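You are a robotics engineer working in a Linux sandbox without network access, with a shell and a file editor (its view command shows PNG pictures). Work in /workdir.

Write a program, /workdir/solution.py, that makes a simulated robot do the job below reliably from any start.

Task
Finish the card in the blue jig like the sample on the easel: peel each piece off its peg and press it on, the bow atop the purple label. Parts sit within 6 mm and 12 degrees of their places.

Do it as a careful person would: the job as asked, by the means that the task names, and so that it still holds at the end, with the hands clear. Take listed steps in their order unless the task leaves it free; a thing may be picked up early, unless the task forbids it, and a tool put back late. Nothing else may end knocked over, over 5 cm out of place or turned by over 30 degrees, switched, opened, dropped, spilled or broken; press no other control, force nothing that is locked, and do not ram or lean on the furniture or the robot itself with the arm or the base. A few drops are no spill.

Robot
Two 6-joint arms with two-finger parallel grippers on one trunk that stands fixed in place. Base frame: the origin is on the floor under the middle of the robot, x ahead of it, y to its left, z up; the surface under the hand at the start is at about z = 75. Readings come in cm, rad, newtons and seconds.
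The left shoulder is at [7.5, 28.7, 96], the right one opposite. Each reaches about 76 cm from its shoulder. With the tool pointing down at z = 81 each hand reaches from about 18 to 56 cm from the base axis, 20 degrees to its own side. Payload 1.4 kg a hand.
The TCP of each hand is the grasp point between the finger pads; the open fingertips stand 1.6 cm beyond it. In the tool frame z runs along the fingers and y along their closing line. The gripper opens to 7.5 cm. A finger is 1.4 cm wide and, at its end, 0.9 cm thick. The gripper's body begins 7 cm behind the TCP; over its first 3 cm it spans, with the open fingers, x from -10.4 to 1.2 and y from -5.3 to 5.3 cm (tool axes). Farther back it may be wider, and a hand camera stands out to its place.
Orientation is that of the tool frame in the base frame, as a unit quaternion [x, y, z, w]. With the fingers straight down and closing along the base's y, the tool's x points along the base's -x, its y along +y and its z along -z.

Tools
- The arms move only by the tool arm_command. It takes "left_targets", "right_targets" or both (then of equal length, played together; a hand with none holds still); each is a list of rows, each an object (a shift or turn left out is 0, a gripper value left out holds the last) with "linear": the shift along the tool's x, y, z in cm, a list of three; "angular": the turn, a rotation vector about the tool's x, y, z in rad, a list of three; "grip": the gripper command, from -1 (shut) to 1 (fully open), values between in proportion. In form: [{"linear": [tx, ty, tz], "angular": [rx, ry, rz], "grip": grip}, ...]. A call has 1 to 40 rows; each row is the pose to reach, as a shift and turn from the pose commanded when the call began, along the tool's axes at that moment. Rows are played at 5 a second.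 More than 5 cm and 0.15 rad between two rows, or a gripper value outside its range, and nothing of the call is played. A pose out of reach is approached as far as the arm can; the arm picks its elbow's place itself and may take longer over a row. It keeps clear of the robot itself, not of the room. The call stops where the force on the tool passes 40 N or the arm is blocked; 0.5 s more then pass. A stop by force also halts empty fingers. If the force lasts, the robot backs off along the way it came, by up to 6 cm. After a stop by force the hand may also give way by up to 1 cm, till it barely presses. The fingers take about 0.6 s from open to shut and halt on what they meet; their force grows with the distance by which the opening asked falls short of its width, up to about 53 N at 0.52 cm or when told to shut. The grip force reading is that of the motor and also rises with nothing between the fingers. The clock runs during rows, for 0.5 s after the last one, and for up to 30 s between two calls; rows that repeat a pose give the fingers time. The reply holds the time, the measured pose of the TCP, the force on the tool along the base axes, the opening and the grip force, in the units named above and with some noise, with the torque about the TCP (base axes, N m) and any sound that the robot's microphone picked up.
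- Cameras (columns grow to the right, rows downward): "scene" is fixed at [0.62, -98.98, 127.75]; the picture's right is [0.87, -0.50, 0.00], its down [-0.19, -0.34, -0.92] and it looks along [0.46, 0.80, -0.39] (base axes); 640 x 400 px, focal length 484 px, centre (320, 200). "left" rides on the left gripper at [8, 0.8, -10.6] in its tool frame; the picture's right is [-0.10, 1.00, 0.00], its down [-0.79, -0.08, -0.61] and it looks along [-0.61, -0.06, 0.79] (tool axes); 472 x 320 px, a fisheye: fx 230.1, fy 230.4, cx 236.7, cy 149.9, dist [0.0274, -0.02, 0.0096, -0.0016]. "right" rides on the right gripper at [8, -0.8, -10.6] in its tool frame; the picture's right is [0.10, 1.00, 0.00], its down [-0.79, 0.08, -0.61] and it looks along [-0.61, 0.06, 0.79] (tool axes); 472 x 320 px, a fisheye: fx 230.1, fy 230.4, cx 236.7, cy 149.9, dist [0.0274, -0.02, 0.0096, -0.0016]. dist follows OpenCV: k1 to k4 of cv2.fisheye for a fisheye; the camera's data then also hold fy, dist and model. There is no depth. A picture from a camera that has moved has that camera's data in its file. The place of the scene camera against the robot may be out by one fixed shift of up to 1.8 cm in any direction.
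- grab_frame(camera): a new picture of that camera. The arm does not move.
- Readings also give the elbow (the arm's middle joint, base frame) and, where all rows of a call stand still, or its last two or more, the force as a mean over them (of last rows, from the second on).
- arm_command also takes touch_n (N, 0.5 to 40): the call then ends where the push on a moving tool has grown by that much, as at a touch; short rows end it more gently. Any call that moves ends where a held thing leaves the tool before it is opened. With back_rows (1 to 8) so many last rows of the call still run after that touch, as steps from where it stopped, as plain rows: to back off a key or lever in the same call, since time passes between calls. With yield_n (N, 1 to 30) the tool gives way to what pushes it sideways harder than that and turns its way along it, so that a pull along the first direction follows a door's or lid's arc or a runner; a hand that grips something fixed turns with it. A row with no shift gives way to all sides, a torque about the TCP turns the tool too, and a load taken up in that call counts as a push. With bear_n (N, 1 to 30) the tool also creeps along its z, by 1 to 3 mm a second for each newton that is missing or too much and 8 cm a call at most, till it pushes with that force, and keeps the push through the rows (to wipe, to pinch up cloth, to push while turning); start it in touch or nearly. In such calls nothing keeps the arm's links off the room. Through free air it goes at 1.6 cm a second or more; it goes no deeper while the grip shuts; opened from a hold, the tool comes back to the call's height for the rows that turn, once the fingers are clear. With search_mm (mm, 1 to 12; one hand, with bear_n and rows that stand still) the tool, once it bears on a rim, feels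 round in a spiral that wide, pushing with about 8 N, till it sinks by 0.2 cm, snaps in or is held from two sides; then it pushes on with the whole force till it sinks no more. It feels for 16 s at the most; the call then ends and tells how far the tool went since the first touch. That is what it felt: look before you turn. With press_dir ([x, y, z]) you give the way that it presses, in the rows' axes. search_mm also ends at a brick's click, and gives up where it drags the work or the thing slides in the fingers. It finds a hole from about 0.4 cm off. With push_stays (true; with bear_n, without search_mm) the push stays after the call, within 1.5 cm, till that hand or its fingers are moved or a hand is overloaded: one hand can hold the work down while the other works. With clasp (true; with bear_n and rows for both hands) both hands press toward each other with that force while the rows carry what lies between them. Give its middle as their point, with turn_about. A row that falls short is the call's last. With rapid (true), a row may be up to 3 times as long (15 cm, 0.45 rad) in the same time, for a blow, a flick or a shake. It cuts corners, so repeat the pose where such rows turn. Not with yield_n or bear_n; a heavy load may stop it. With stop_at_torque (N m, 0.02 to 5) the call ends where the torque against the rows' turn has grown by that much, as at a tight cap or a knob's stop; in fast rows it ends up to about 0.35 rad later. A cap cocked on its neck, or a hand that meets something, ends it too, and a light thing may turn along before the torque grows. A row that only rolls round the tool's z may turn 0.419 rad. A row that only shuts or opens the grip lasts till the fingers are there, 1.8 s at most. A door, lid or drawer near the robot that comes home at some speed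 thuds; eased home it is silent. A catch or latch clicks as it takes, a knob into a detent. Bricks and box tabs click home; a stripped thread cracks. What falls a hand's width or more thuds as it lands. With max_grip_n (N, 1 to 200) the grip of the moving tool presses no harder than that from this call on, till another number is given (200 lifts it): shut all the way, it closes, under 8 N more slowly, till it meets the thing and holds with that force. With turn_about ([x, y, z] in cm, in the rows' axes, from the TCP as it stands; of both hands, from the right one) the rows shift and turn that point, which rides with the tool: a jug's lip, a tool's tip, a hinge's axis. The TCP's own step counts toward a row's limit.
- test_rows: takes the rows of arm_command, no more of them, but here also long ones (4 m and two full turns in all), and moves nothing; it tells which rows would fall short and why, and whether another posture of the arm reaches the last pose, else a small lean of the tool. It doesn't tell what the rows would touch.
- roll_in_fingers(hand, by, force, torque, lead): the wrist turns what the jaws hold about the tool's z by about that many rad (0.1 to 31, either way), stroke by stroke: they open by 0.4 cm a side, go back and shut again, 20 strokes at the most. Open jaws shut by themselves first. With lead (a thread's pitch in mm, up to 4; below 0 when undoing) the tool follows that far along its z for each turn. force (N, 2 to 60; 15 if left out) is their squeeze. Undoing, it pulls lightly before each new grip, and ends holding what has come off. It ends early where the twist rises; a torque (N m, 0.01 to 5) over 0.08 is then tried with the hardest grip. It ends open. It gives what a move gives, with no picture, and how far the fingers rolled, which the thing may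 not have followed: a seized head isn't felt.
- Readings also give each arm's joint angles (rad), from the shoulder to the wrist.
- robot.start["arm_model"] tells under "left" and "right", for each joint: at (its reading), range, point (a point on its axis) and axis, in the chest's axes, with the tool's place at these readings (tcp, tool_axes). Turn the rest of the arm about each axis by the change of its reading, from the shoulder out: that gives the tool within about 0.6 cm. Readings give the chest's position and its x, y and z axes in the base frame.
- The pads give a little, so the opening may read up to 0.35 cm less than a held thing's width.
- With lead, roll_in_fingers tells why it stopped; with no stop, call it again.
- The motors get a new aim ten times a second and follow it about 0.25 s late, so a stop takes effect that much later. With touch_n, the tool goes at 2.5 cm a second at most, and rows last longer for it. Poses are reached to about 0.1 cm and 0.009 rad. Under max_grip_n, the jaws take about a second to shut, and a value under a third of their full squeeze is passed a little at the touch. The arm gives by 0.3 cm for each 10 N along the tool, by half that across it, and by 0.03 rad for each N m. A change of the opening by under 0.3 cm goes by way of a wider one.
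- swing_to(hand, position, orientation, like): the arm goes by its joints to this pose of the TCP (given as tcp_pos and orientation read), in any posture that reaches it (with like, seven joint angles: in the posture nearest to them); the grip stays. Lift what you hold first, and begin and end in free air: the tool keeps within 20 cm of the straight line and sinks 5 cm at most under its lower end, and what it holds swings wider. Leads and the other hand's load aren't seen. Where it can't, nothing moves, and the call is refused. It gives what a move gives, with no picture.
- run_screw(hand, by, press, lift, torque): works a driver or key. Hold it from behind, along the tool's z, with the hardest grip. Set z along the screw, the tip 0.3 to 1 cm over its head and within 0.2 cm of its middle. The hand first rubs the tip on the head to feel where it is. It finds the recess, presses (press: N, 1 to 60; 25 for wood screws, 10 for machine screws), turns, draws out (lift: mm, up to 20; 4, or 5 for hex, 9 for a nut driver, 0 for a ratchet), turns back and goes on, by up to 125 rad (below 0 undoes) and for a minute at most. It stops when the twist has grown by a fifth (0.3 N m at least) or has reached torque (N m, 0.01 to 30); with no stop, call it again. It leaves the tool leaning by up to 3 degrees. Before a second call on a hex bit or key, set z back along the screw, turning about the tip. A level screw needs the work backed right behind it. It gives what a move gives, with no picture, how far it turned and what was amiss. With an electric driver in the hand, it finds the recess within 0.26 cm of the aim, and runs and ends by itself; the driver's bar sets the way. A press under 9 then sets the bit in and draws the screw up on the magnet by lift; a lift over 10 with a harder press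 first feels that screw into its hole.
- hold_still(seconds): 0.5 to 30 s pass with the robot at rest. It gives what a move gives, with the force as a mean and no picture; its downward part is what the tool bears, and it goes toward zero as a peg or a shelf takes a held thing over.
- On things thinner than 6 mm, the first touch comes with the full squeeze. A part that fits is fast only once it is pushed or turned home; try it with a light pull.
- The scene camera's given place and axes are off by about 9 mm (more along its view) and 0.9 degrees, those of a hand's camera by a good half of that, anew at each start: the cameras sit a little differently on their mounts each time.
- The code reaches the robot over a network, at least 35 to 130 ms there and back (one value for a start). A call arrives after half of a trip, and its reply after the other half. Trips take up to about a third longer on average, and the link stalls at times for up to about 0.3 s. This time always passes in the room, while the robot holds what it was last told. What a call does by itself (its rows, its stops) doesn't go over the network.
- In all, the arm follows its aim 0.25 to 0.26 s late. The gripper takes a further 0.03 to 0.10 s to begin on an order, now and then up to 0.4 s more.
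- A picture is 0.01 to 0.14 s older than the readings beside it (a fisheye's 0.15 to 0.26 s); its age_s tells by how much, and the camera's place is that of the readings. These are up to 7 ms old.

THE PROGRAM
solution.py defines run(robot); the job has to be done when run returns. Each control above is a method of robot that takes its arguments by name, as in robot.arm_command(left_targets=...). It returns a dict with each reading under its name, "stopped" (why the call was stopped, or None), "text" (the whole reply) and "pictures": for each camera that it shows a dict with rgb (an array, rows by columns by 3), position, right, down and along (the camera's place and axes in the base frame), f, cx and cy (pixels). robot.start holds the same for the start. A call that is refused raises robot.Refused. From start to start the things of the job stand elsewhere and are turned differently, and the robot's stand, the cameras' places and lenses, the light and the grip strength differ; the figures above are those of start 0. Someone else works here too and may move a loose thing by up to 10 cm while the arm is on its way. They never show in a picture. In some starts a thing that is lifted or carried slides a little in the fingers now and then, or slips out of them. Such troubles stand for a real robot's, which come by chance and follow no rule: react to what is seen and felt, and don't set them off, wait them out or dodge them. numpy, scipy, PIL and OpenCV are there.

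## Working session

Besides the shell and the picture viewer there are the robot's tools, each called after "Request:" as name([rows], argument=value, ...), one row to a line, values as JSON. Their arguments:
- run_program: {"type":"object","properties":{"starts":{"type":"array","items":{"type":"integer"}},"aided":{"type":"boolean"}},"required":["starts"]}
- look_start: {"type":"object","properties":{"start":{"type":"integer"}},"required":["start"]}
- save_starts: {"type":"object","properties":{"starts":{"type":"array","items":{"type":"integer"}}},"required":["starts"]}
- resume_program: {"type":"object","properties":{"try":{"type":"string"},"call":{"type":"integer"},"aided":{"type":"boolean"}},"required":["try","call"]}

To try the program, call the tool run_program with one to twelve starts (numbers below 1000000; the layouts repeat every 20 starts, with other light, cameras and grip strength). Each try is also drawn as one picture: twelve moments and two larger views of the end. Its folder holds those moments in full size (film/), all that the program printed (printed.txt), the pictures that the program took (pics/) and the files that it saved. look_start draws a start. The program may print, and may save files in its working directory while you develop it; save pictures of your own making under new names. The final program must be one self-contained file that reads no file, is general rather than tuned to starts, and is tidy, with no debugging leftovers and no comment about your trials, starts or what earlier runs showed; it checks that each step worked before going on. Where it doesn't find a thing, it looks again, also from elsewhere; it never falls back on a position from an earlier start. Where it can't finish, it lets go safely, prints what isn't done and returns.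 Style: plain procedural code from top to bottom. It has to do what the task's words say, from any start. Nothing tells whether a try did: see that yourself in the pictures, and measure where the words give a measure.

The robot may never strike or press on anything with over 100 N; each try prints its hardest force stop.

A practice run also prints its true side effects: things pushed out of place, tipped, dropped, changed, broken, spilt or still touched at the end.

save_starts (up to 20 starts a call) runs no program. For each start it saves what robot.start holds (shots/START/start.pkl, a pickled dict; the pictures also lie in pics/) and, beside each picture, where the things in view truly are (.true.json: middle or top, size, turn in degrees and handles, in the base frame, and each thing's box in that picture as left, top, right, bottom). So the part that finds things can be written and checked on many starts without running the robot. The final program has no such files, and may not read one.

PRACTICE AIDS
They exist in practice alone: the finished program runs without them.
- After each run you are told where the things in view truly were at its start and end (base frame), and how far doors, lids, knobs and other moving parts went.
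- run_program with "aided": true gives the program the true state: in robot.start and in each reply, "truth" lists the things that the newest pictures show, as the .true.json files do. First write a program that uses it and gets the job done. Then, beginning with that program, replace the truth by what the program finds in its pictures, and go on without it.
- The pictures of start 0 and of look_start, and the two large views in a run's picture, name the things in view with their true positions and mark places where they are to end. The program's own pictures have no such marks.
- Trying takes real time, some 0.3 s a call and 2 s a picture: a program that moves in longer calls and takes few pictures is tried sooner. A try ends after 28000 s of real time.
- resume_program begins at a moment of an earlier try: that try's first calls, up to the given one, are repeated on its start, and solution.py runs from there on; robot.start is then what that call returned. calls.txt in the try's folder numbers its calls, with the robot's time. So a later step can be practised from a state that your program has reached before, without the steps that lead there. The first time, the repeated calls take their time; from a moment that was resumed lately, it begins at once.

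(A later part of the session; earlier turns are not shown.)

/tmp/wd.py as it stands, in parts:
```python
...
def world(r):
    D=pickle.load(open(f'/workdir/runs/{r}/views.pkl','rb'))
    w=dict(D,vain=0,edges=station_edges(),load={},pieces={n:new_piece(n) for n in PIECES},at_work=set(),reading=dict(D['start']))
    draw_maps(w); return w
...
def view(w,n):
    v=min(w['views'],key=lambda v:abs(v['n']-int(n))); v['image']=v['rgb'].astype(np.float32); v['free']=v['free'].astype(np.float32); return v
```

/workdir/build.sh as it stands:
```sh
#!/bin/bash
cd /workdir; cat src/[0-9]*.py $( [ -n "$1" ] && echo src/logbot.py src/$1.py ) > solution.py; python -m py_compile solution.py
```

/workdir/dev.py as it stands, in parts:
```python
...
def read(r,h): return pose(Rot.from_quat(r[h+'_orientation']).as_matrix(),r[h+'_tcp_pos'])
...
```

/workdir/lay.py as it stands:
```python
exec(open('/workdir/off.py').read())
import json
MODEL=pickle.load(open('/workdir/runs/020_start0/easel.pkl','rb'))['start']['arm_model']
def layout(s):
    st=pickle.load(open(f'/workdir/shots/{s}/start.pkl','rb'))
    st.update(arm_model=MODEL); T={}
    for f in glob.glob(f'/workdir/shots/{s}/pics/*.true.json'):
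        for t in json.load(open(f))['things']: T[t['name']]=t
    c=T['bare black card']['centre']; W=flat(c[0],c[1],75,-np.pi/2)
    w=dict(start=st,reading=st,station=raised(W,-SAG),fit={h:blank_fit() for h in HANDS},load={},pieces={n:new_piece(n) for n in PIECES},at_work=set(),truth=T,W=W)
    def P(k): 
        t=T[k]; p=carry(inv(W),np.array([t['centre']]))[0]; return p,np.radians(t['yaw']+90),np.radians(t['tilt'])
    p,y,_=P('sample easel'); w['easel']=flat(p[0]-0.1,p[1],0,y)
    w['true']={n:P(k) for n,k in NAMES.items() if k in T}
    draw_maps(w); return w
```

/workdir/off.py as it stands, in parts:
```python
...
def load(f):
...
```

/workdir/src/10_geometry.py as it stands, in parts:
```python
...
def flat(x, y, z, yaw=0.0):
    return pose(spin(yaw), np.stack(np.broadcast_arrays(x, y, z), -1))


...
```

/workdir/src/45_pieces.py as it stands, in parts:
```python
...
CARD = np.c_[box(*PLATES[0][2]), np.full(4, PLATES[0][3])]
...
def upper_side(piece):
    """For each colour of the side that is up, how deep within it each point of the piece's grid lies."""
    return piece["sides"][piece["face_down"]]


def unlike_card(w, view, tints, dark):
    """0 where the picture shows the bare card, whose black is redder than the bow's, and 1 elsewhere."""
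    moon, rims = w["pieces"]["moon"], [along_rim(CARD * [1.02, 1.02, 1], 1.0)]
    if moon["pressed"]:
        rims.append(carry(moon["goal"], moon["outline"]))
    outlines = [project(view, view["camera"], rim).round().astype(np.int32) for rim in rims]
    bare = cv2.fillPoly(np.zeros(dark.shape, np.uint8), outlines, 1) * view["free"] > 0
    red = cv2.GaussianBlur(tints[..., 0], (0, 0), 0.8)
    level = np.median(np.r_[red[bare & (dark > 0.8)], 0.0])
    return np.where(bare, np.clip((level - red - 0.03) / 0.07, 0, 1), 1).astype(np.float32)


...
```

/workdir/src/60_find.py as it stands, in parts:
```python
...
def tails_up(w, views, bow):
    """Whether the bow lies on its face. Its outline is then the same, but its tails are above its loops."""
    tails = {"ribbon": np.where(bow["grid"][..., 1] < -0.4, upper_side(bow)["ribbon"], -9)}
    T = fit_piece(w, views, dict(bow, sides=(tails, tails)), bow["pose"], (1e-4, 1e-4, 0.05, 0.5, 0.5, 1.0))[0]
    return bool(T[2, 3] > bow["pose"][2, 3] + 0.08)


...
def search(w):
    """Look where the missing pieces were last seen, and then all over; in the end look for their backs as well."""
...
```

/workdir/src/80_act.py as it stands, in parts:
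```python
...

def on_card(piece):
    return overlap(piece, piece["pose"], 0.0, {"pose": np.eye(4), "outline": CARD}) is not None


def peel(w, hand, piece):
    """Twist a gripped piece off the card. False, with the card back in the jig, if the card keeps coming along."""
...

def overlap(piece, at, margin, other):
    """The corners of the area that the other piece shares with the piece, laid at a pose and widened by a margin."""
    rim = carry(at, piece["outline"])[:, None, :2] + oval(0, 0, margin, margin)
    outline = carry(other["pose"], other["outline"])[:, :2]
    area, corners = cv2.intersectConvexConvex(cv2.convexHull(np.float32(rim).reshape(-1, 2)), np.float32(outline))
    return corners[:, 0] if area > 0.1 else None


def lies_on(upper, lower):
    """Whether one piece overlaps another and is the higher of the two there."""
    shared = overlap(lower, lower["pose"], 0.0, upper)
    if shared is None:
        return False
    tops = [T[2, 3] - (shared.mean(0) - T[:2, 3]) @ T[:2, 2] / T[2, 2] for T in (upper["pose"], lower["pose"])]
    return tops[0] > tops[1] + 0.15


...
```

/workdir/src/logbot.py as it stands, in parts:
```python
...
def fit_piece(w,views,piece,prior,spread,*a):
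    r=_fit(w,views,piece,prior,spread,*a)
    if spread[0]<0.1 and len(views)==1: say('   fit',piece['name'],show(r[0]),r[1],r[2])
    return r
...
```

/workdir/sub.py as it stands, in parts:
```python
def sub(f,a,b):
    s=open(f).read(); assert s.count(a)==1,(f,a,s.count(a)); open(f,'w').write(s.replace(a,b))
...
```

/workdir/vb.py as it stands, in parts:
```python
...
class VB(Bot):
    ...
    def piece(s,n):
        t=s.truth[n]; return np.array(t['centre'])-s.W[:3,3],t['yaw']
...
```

```bash
cd /workdir; grep -E '^(MEASURE|CHECK|PUT|PRESS|GRASP|PICK) bow|put to|PEEL' runs/062_start116/log.txt | tail -24 | cut -c1-170; grep -n -B14 -A3 'PICK pumpkin FAILED' runs/062_start116/log.txt | grep -v 'look #' | cut -c1-170;  grep -n -B8 -A1 'PICK bow FAILED' runs/062_start197/log.txt | grep -v 'look #' | cut -c1-170
```

```text
MEASURE bow try 1 True (22.65 -10.98 0.28 y159 t0) true(22.7 -10.9 0.4 y160 t0) miss 26.65 159 #440
GRASP bow ready True right cost 0.3 final 1 fall 0.00 w 3.4/4.7 lean 0 (22.55 -11.26 0.13 y-111 t0)
PICK bow ok #454
  put to (22.67 -4.60 2.83 y-100 t0) fall 0.00
PUT bow ok (22.70 -4.65 2.86 y-100 t0) #463
MEASURE bow try 2 True (24.30 -4.91 0.88 y80 t0) true(24.4 -5.0 1.0 y-101 t180) miss 25.31 80 #471
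GRASP bow ready True right cost 0.1 final 1 fall 0.00 w 3.4/4.7 lean 0 (24.00 -4.86 0.73 y-10 t0)
PICK bow ok #485
  put to (28.80 -3.95 2.83 y20 t0) fall 0.00
PUT bow ok (28.75 -3.94 2.99 y20 t0) #496
MEASURE bow try 3 True (28.06 -2.36 0.88 y-156 t0) true(28.1 -2.4 1.0 y-156 t0) miss 28.21 156 #504
GRASP bow ready True right cost 4.9 final 0 fall 0.00 w 3.4/4.7 lean 0 (28.18 -2.64 0.73 y-66 t0)
PICK bow ok #517
  put to (17.00 -5.00 0.88 y-90 t0) fall 0.07
PUT bow ok (17.15 -5.36 0.97 y-90 t1) #526
MEASURE bow try 4 True (17.11 -5.08 0.88 y-89 t0) true(17.1 -5.1 1.0 y-90 t0) miss 18.82 89 #534
GRASP bow ready True left cost 0.8 final 1 fall 0.00 w 3.4/4.7 lean 0 (17.41 -5.07 0.73 y-179 t0)
PICK bow ok #553
  put to (0.56 3.83 1.88 y0 t0) fall 0.00
PUT bow ok (0.63 3.77 1.86 y-0 t0) #566
MEASURE bow try 5 True (0.46 3.79 1.88 y-1 t0) true(0.5 3.8 2.0 y-1 t0) miss 0.11 1 #574
PRESS bow True #585
CHECK bow True (0.53 3.79 1.88 y-1 t0) true(0.5 3.8 2.0 y0 t0)
CHECK bow True (0.52 3.79 1.88 y1 t0) true(0.5 3.8 2.0 y-1 t0)
268-    #215 l n3 [-0.05  0.12  0.83] -> (6.02 6.19 1.55 y-9 t0) F [ 2 -1  0] gap 5.09 0.0  
269-    #216 l n2 [-0.02 -0.16  0.01] -> (5.98 6.32 1.43 y-9 t0) F [-2  0 -1] gap 5.09 0.0  
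270-  hover (6.03 6.35 0.84 y-9 t0) (4.65 6.57 1.20 y81 t0) true(4.7 6.6 1.0 y81 t0)
271-    #217 l n5 [ 0.04 -0.03  0.7 ] -> (5.91 6.42 0.91 y-9 t0) F [-4  2  1] gap 5.09 0.1  
272-    #218 l n3 [0.13 0.05 0.32] -> (6.01 6.30 0.82 y-9 t0) F [-1  0  3] gap 5.11 0.3  
273-    #219 l n3 [ 0.02 -0.04  0.38] -> (6.06 6.26 0.67 y-9 t0) F [-2  3  7] gap 5.11 0.2  
274-  touch -0.17
275-    #220 l n2 [ 0.   -0.01 -0.22] -> (6.10 6.27 0.70 y-9 t0) F [-5  2  6] gap 5.11 0.7  
276-    #221 l n2 [ 0.   -0.   -0.19] -> (6.06 6.27 0.72 y-9 t0) F [-10   4   5] gap 5.11 0.2  
277-    #222 l n2 [ 0.   -0.   -0.14] -> (6.08 6.33 0.79 y-9 t0) F [ 5 -1  3] gap 5.08 0.0  
278-    #223 l n2 [] max_g=7.5 -> (6.16 6.23 0.81 y-9 t0) F [ 5 -1  3] gap 4.42 8.8  
279-    #224 l n2 [] max_g=200 -> (6.18 6.46 0.83 y-9 t0) F [-5  2  2] gap 5.12 0.1  
280-    #225 l n7 [-0.   -0.11 -3.2 ] -> (6.17 6.45 3.69 y-9 t0) F [ 4 -1 -1] gap 5.12 0.1  
281-    #226 l n2 [] max_g=200 -> (6.20 6.51 3.84 y-9 t0) F [-1  0  0] gap 7.51 0.1  
282:PICK pumpkin FAILED #226
283-    #227 l n6 [-5.71  0.36 -1.77] -> (0.39 7.17 5.52 y-0 t0) F [ 8 -1 -1] gap 7.51 0.0  
285-   fit pumpkin (4.70 6.56 1.35 y81 t3) [1.] [0.95]
182-   fit bow (18.08 -10.17 0.28 y-97 t0) [0.] [0.]
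183-    #139 r n3 [-0.12  0.04  0.63] -> (18.62 -8.90 1.06 y-87 t8) F [0 1 0] gap 2.56 0.1  
184-  hover (18.63 -9.11 0.24 y-87 t8) (18.08 -10.17 0.28 y-97 t0) true(18.1 -10.2 0.4 y-94 t3)
185-    #140 r n6 [ 0.02 -0.05  0.95] -> (18.59 -8.90 0.72 y-87 t8) F [ 2  0 20] gap 2.56 0.0  
186-  touch 0.48
187-    #141 r n7 [ 0.31  0.14 -3.23] -> (18.52 -8.60 3.36 y-87 t8) F [ 2  1 -1] gap 2.56 0.0  
188-    #142 r n2 [] max_g=200 -> (18.64 -8.68 3.32 y-86 t8) F [ 1  1 -1] gap 7.49 0.1  
189:PICK bow FAILED #142
190-GRASP label ready False right cost 10.8 final 0 fall 0.14 w 3.6/4.9 lean -11 (27.82 -9.38 0.49 y-85 t12)
```

```bash
cd /workdir; cat /tmp/wd.py; grep -h '  tails' runs/0[56]*/log.txt | awk '{t=$NF; sub(/\)/,"",t); print $2, (substr(t,2)+0>90?"down":"up")}' | sort | uniq -c; grep -H '  tails True' runs/0[56]*/log.txt | grep -v 't1[0-9][0-9]'; grep -H '  tails False' runs/0[56]*/log.txt | grep  't1[0-9][0-9]'; grep -B8 'MEASURE bow try 1' runs/062_start116/log.txt | cut -c1-150; ls /tmp/*.py | tr '\n' ' '
```

```text
exec(open('/workdir/lay.py').read())
def world(r):
    D=pickle.load(open(f'/workdir/runs/{r}/views.pkl','rb'))
    w=dict(D,vain=0,edges=station_edges(),load={},pieces={n:new_piece(n) for n in PIECES},at_work=set(),reading=dict(D['start']))
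    draw_maps(w); return w
def show(T): return '(%.2f %.2f %.2f y%.0f t%.0f)'%(*T[:3,3],np.degrees(heading(T)),np.degrees(np.arccos(min(1,abs(T[2,2])))))
def view(w,n):
    v=min(w['views'],key=lambda v:abs(v['n']-int(n))); v['image']=v['rgb'].astype(np.float32); v['free']=v['free'].astype(np.float32); return v
      4 False down
     47 False up
     16 True down
      1 True up
runs/057_start4/log.txt:  tails False true(23.2 3.0 1.0 y-137 t153)
runs/057_start6/log.txt:  tails False true(28.2 3.6 1.0 y109 t180)
runs/057_start6/log.txt:  tails False true(28.2 3.6 1.0 y109 t180)
runs/057_start6/log.txt:  tails False true(29.0 -4.2 3.0 y-160 t180)
runs/060_start197/log.txt:  tails False true(16.8 -10.4 0.4 y-139 t0)
runs/060_start197/log.txt:  tails False true(18.3 -10.3 0.4 y-91 t0)
runs/061_start109/log.txt:  tails False true(22.1 11.2 0.4 y128 t0)
runs/061_start109/log.txt:  tails False true(0.6 3.5 2.0 y3 t0)
runs/061_start111/log.txt:  tails False true(20.6 -0.5 1.0 y-93 t0)
runs/061_start111/log.txt:  tails False true(0.5 3.4 2.0 y-3 t0)
runs/061_start111/log.txt:  tails False true(0.6 3.8 2.0 y0 t0)
runs/061_start116/log.txt:  tails False true(22.7 -10.9 0.4 y160 t0)
runs/061_start116/log.txt:  tails False true(17.2 -5.1 1.0 y-89 t0)
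runs/061_start116/log.txt:  tails False true(0.5 3.8 2.0 y1 t0)
runs/061_start119/log.txt:  tails False true(13.2 0.7 1.0 y-28 t0)
runs/061_start119/log.txt:  tails False true(0.7 3.9 2.0 y1 t0)
runs/061_start126/log.txt:  tails False true(21.9 -0.6 1.0 y24 t0)
runs/061_start126/log.txt:  tails False true(0.6 3.7 2.0 y1 t0)
runs/061_start197/log.txt:  tails False true(16.8 -10.4 0.4 y-139 t0)
runs/061_start197/log.txt:  tails False true(18.4 -9.8 0.4 y-94 t0)
runs/061_start197/log.txt:  tails False true(13.0 0.9 1.0 y-25 t0)
runs/061_start197/log.txt:  tails False true(0.5 3.9 2.0 y0 t0)
runs/062_start116/log.txt:  tails False true(28.1 -2.4 1.0 y-156 t0)
runs/062_start116/log.txt:  tails False true(17.1 -5.1 1.0 y-90 t0)
runs/062_start116/log.txt:  tails False true(0.5 3.8 2.0 y-1 t0)
runs/062_start197/log.txt:  tails False true(16.8 -10.4 0.4 y-139 t0)
runs/062_start197/log.txt:  tails False true(18.1 -10.2 0.4 y-94 t3)
runs/062_start197/log.txt:  tails False true(18.1 -10.2 0.4 y-94 t3)
runs/062_start197/log.txt:  tails False true(17.1 0.9 1.0 y-86 t0)
runs/062_start197/log.txt:  tails False true(0.5 3.7 2.0 y1 t0)
PRESS label True #434
    #435 l n16 [  9.85 -20.45  -1.24] -> (20.20 -7.56 4.75 y-45 t0) F [-5  4  0] gap 7.54 0.1  
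   look #437 l agree 332 (20.13 -7.53 4.68 y-45 t0) rest [ 0.24 -0.04 -0.17 -0.01  0.1  -0.11]
   fit bow (22.70 -11.00 0.45 y159 t10) [0.89] [0.92]
   fit bow (22.67 -10.97 0.28 y159 t0) [0.88] [0.92]
    #438 l n17 [ 4.69 -1.57 -1.09] -> (24.64 -9.88 5.48 y-134 t19) F [ 4 -5 -1] gap 7.54 0.0  
   look #440 l agree 230 (24.51 -9.78 5.26 y-134 t19) rest [ 0.55 -0.17  0.09  0.09  0.12 -0.22]
  tails True true(22.7 -10.9 0.4 y160 t0)
MEASURE bow try 1 True (22.65 -10.98 0.28 y159 t0) true(22.7 -10.9 0.4 y160 t0) miss 26.65 159 #440
/tmp/a.py /tmp/b.py /tmp/ba.py /tmp/backs.py /tmp/backs2.py /tmp/bw.py /tmp/c.py /tmp/cm.py /tmp/crop.py /tmp/d.py /tmp/deep_flip.py /tmp/e.py /tmp/f.py /tmp/g.py /tmp/gr.py /tmp/ih.py /tmp/ih2.py /tmp/l.py /tmp/m.py /tmp/p.py /tmp/q.py /tmp/reg.py /tmp/st.py /tmp/t.py /tmp/t1.py /tmp/t2.py /tmp/t3.py /tmp/t4.py /tmp/t5.py /tmp/t6.py /tmp/tails.py /tmp/v.py /tmp/wd.py /tmp/z.py /tmp/z2.py 
```

```bash
cd /workdir; cat /tmp/tails.py; cat /tmp/v.py; python /tmp/v.py 062_start116:437,440,468,471
```

```text
exec(open('/tmp/wd.py').read())
import re,sys,os
def tails(w, views, piece, colour, cut, blurs):
    depth = np.where(piece["grid"][..., 1] < cut, piece["depth"]["dark"], -9)
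    T,s,m=fit_piece(w, views, dict(piece, depth={colour: depth}), piece["pose"], (1e-4,1e-4,0.05,0.5,0.5,1.0), blurs)
    return T[2,3]-piece['pose'][2,3]
out=[]
for f in sorted(glob.glob('runs/0[3-5]*/views.pkl')):
    r=f.split('/')[1]
    if int(r[:3])<34: continue
    L=[l for l in open(f.replace('views.pkl','log.txt')) if l.startswith('MEASURE bow') and ' True ' in l]
    if not L: continue
    w=world(r)
    for l in L:
        m=re.search(r'True \((\S+) (\S+) (\S+) y(\S+) t(\S+)\) true\((\S+) (\S+) (\S+) y(\S+) t(\S+)\).*#(\d+)',l)
        if not m: continue
        x,y,z,yaw,t,X,Y,Z,YAW,TT,n=map(float,m.groups())
        if t>1: continue
        vs=[view(w,v['n']) for v in w['views'] if v['n']<=n][-2:]
        p=w['pieces']['bow']; p['pose']=flat(x,y,z,np.radians(yaw))
        for v in vs:
            M=colour_maps(w,v); M['dg']=M['dark']+M['grey']; M['dn']=M['dark']+M['grey']+0.5*M['navy']
        out.append((*[tails(w,vs,p,*a) for a in [('dark',-0.3,(0.2,0.12)),('dg',-0.3,(0.2,0.12)),('dg',-0.4,(0.2,0.12)),('dark',-0.4,(0.3,0.12)),('dark',-0.2,(0.3,0.12))]],TT,r,int(n)))
        for v in vs: v.pop('maps',None); v.pop('image',None)
out.sort()
print(len(out)); print(np.percentile([o[:5] for o in out if o[5]<90],[0,5,25,50,75,95,100],axis=0))
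for o in out[-8:]: print(np.array(o[:5]),*o[5:])
import pickle,sys,cv2,numpy as np
out=[]
for a in sys.argv[1:]:
    r,ns=a.split(':'); D=pickle.load(open(f'/workdir/runs/{r}/views.pkl','rb'))
    for n in ns.split(','):
        v=min(D['views'],key=lambda v:abs(v['n']-int(n))); im=v['rgb'][...,::-1].copy(); cv2.putText(im,str(v['n']),(5,20),0,0.6,(0,0,255),2); out.append(im)
while len(out)%3: out.append(0*out[0])
cv2.imwrite('/tmp/v.png',np.vstack([np.hstack(out[i:i+3]) for i in range(0,len(out),3)]))
```

View /tmp/v.png

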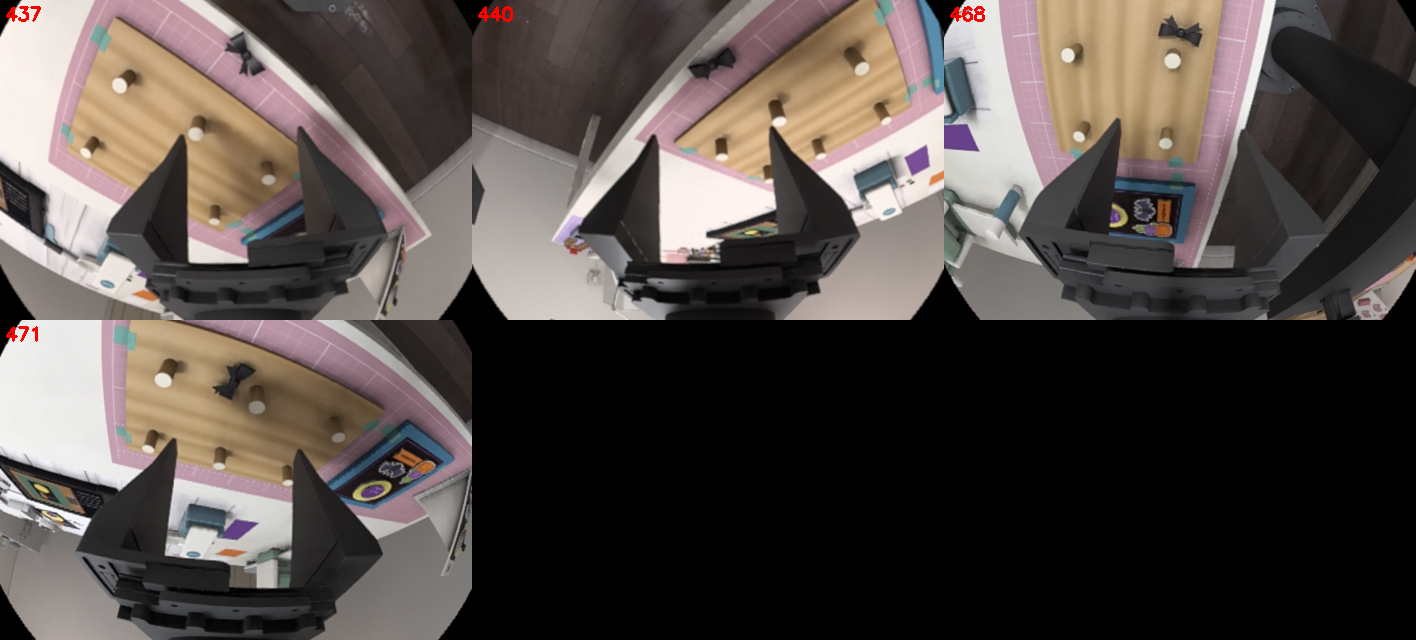

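```bash
cd /workdir; ./build.sh; cat > /tmp/tails2.py <<'E'
exec(open('/tmp/wd.py').read())
import re,sys,os,pickle
def part(w, views, bow, mask, spread=(1e-4,1e-4,0.05,0.5,0.5,1.0)):
    d={"ribbon": np.where(mask, upper_side(bow)["ribbon"], -9)}
    T,s,m=fit_piece(w, views, dict(bow, sides=(d,d)), bow["pose"], spread)
    return T[2,3]-bow['pose'][2,3]
out=[]
for f in sorted(glob.glob('runs/0[3-6]*/views.pkl')):
    r=f.split('/')[1]
    if int(r[:3])<34: continue
    L=[l for l in open(f.replace('views.pkl','log.txt')) if l.startswith('MEASURE bow') and ' True ' in l]
    if not L: continue
    w=world(r)
    for l in L:
        m=re.search(r'True \((\S+) (\S+) (\S+) y(\S+) t(\S+)\) true\((\S+) (\S+) (\S+) y(\S+) t(\S+)\).*#(\d+)',l)
        if not m: continue
        x,y,z,yaw,t,X,Y,Z,YAW,TT,n=map(float,m.groups())
        if t>1: continue
        vs=[view(w,v['n']) for v in w['views'] if v['n']<=n][-2:]
        p=w['pieces']['bow']; p['pose']=flat(x,y,z,np.radians(yaw)); w['pieces']['moon']['pressed']=z>1.5
        gy,gx=p['grid'][...,1],p['grid'][...,0]
        a=[v['camera'][:3,3]-p['pose'][:3,3] for v in vs]; a=[u/np.linalg.norm(u) for u in a]
        base=np.linalg.norm(a[0][:2]/a[0][2]-a[1][:2]/a[1][2])
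        out.append((part(w,vs,p,gy<-0.4),part(w,vs,p,gy>0.1),part(w,vs,p,gy>-9),base,min(a[0][2],a[1][2]),TT,r,int(n),x,y,z))
        for v in vs: v.pop('maps',None); v.pop('image',None)
pickle.dump(out,open('/tmp/tails2.pkl','wb'))
E
time python /tmp/tails2.py; cat > /tmp/t.py <<'E'
import pickle,numpy as np
np.set_printoptions(precision=2,suppress=True,linewidth=200)
o=pickle.load(open('/tmp/tails2.pkl','rb'))
up=[x for x in o if x[5]<90]; dn=[x for x in o if x[5]>90]
print(len(up),len(dn))
for nm,f in [('tails',lambda x:x[0]),('t-loops',lambda x:x[0]-x[1]),('t-.5loops',lambda x:x[0]-0.5*x[1]),('t-all',lambda x:x[0]-x[2])]:
    print(nm,'up',np.percentile([f(x) for x in up],[5,50,95]),np.sort([f(x) for x in up])[-6:],'down',np.sort([f(x) for x in dn])[:8],np.median([f(x) for x in dn]).round(2))
for x in sorted(up)[-7:]+sorted(dn)[:8]: print(np.array(x[:5]),*x[5:])
E
python /tmp/t.py
```

```text
91 25
tails up [-0.31 -0.2  -0.03] [-0.03 -0.02 -0.   -0.    0.02  0.06] down [-0.12  0.08  0.08  0.13  0.13  0.17  0.2   0.22] 0.24
t-loops up [-0.52 -0.29 -0.03] [-0.04 -0.03 -0.02 -0.02  0.36  0.48] down [-0.6  -0.11 -0.05  0.04  0.06  0.07  0.1   0.16] 0.23
t-.5loops up [-0.39 -0.25 -0.05] [-0.05 -0.05 -0.04 -0.01  0.18  0.27] down [-0.36  0.01  0.01  0.06  0.11  0.11  0.15  0.2 ] 0.24
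t-all up [-0.32 -0.17 -0.02] [-0.02 -0.01  0.01  0.04  0.06  0.12] down [-0.12 -0.02  0.02  0.07  0.07  0.07  0.11  0.12] 0.16
[-0.04  0.15  0.06  0.43  0.94] 0.0 060_start197 138 18.28 -10.2 0.28
[-0.03  0.09  0.    0.59  0.93] 0.0 049_start17 210 18.73 -10.4 0.28
[-0.02  0.21  0.06  0.67  0.92] 3.0 049_start17 183 18.57 -10.09 0.28
[-0.    0.02 -0.12  0.02  0.99] 0.0 036_start17 61 16.75 -10.33 0.28
[-0.   -0.36 -0.04  0.75  0.82] 0.0 061_start116 553 22.65 -10.98 0.28
[0.02 0.13 0.05 0.6  0.94] 3.0 049_start17 189 18.55 -10.1 0.28
[ 0.06 -0.43 -0.    0.76  0.81] 0.0 062_start116 440 22.65 -10.98 0.28
[-0.12  0.49  0.01  1.19  0.57] 153.0 057_start4 163 23.21 3.05 0.88
[0.08 0.13 0.06 0.54 0.91] 180.0 057_start6 236 28.94 -4.21 2.83
[0.08 0.04 0.02 0.74 0.91] 180.0 057_start6 156 28.15 3.62 1.05
[ 0.13  0.03 -0.01  0.91  0.71] 180.0 057_start6 205 22.44 3.37 3.03
[0.13 0.24 0.16 0.72 0.82] 180.0 057_start6 498 22.9 1.82 0.88
[0.17 0.11 0.1  0.76 0.83] 180.0 057_start6 432 21.13 -2.22 0.88
[ 0.2  -0.02  0.04  0.65  0.91] 180.0 058_start2 67 16.3 2.85 0.88
[0.22 0.15 0.15 0.79 0.82] 180.0 058_start4 850 23.72 2.39 0.88
real	1m36.459s
user	1m46.580s
sys	0m3.329s
```

```bash
cd /workdir; cat > /tmp/t.py <<'E'
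import pickle,numpy as np
np.set_printoptions(precision=2,suppress=True,linewidth=200)
o=pickle.load(open('/tmp/tails2.pkl','rb'))
for nm,c in [('card',lambda x:abs(x[8])<5.4),('off',lambda x:abs(x[8])>=5.4)]:
    print(nm,'up',np.sort([x[0] for x in o if x[5]<90 and c(x)])[-12:],'down',np.sort([x[0] for x in o if x[5]>90 and c(x)]))
E
python /tmp/t.py
```

```text
card up [-0.27 -0.27 -0.26 -0.25 -0.24 -0.22 -0.22 -0.21 -0.2  -0.2  -0.18 -0.16] down [0.24 0.27 0.42]
off up [-0.09 -0.08 -0.06 -0.06 -0.04 -0.04 -0.03 -0.02 -0.   -0.    0.02  0.06] down [-0.12  0.08  0.08  0.13  0.13  0.17  0.2   0.22  0.23  0.24  0.24  0.24  0.25  0.26  0.27  0.27  0.28  0.28  0.3   0.32  0.32  0.39]
```

```bash
cd /workdir; cat > /tmp/p.py <<'E'
from sub import sub
sub('src/60_find.py','''    """Whether the bow lies on its face. Its outline is then the same, but its tails are above its loops."""
''','''    """Whether the bow lies on its face. Its outline is then the same, but its tails are above its loops.

    Off the card it gets the benefit of the doubt, as it is looked at again on the card."""
''')
sub('src/60_find.py','''bow["pose"][2, 3] + 0.08)''','''bow["pose"][2, 3] + (0.04 if on_card(bow) else 0.15))''')
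f='''def on_card(piece):
    return overlap(piece, piece["pose"], 0.0, {"pose": np.eye(4), "outline": CARD}) is not None


'''
s=open('src/80_act.py').read(); i=s.index('def overlap('); j=s.index('def lies_on(')
o=s[i:j]
sub('src/80_act.py',f,''); sub('src/80_act.py',o,'')
sub('src/45_pieces.py','def unlike_card(',o+f+'def unlike_card(')
E
PYTHONPATH=. python /tmp/p.py && ./build.sh && cat > /tmp/t.py <<'E'
exec(open('/tmp/wd.py').read())
w=world('062_start116'); p=w['pieces']['bow']
for ns,T in [((437,440),flat(22.65,-10.98,0.28,np.radians(159))),((468,471),flat(24.3,-4.91,0.88,np.radians(80))),((571,574),flat(0.46,3.79,1.88,-0.02))]:
    p['pose']=T; w['pieces']['moon']['pressed']=T[2,3]>1.5; print(tails_up(w,[view(w,n) for n in ns],p),on_card(p))
E
python /tmp/t.py; grep -c -E 'LogBot|truth|open\(' solution.py; cp -r src src_bak_063; md5sum solution.py
```

```text
False False
True False
False True
0
68806ad497e0a86338900c7cc95c49ff  solution.py
```

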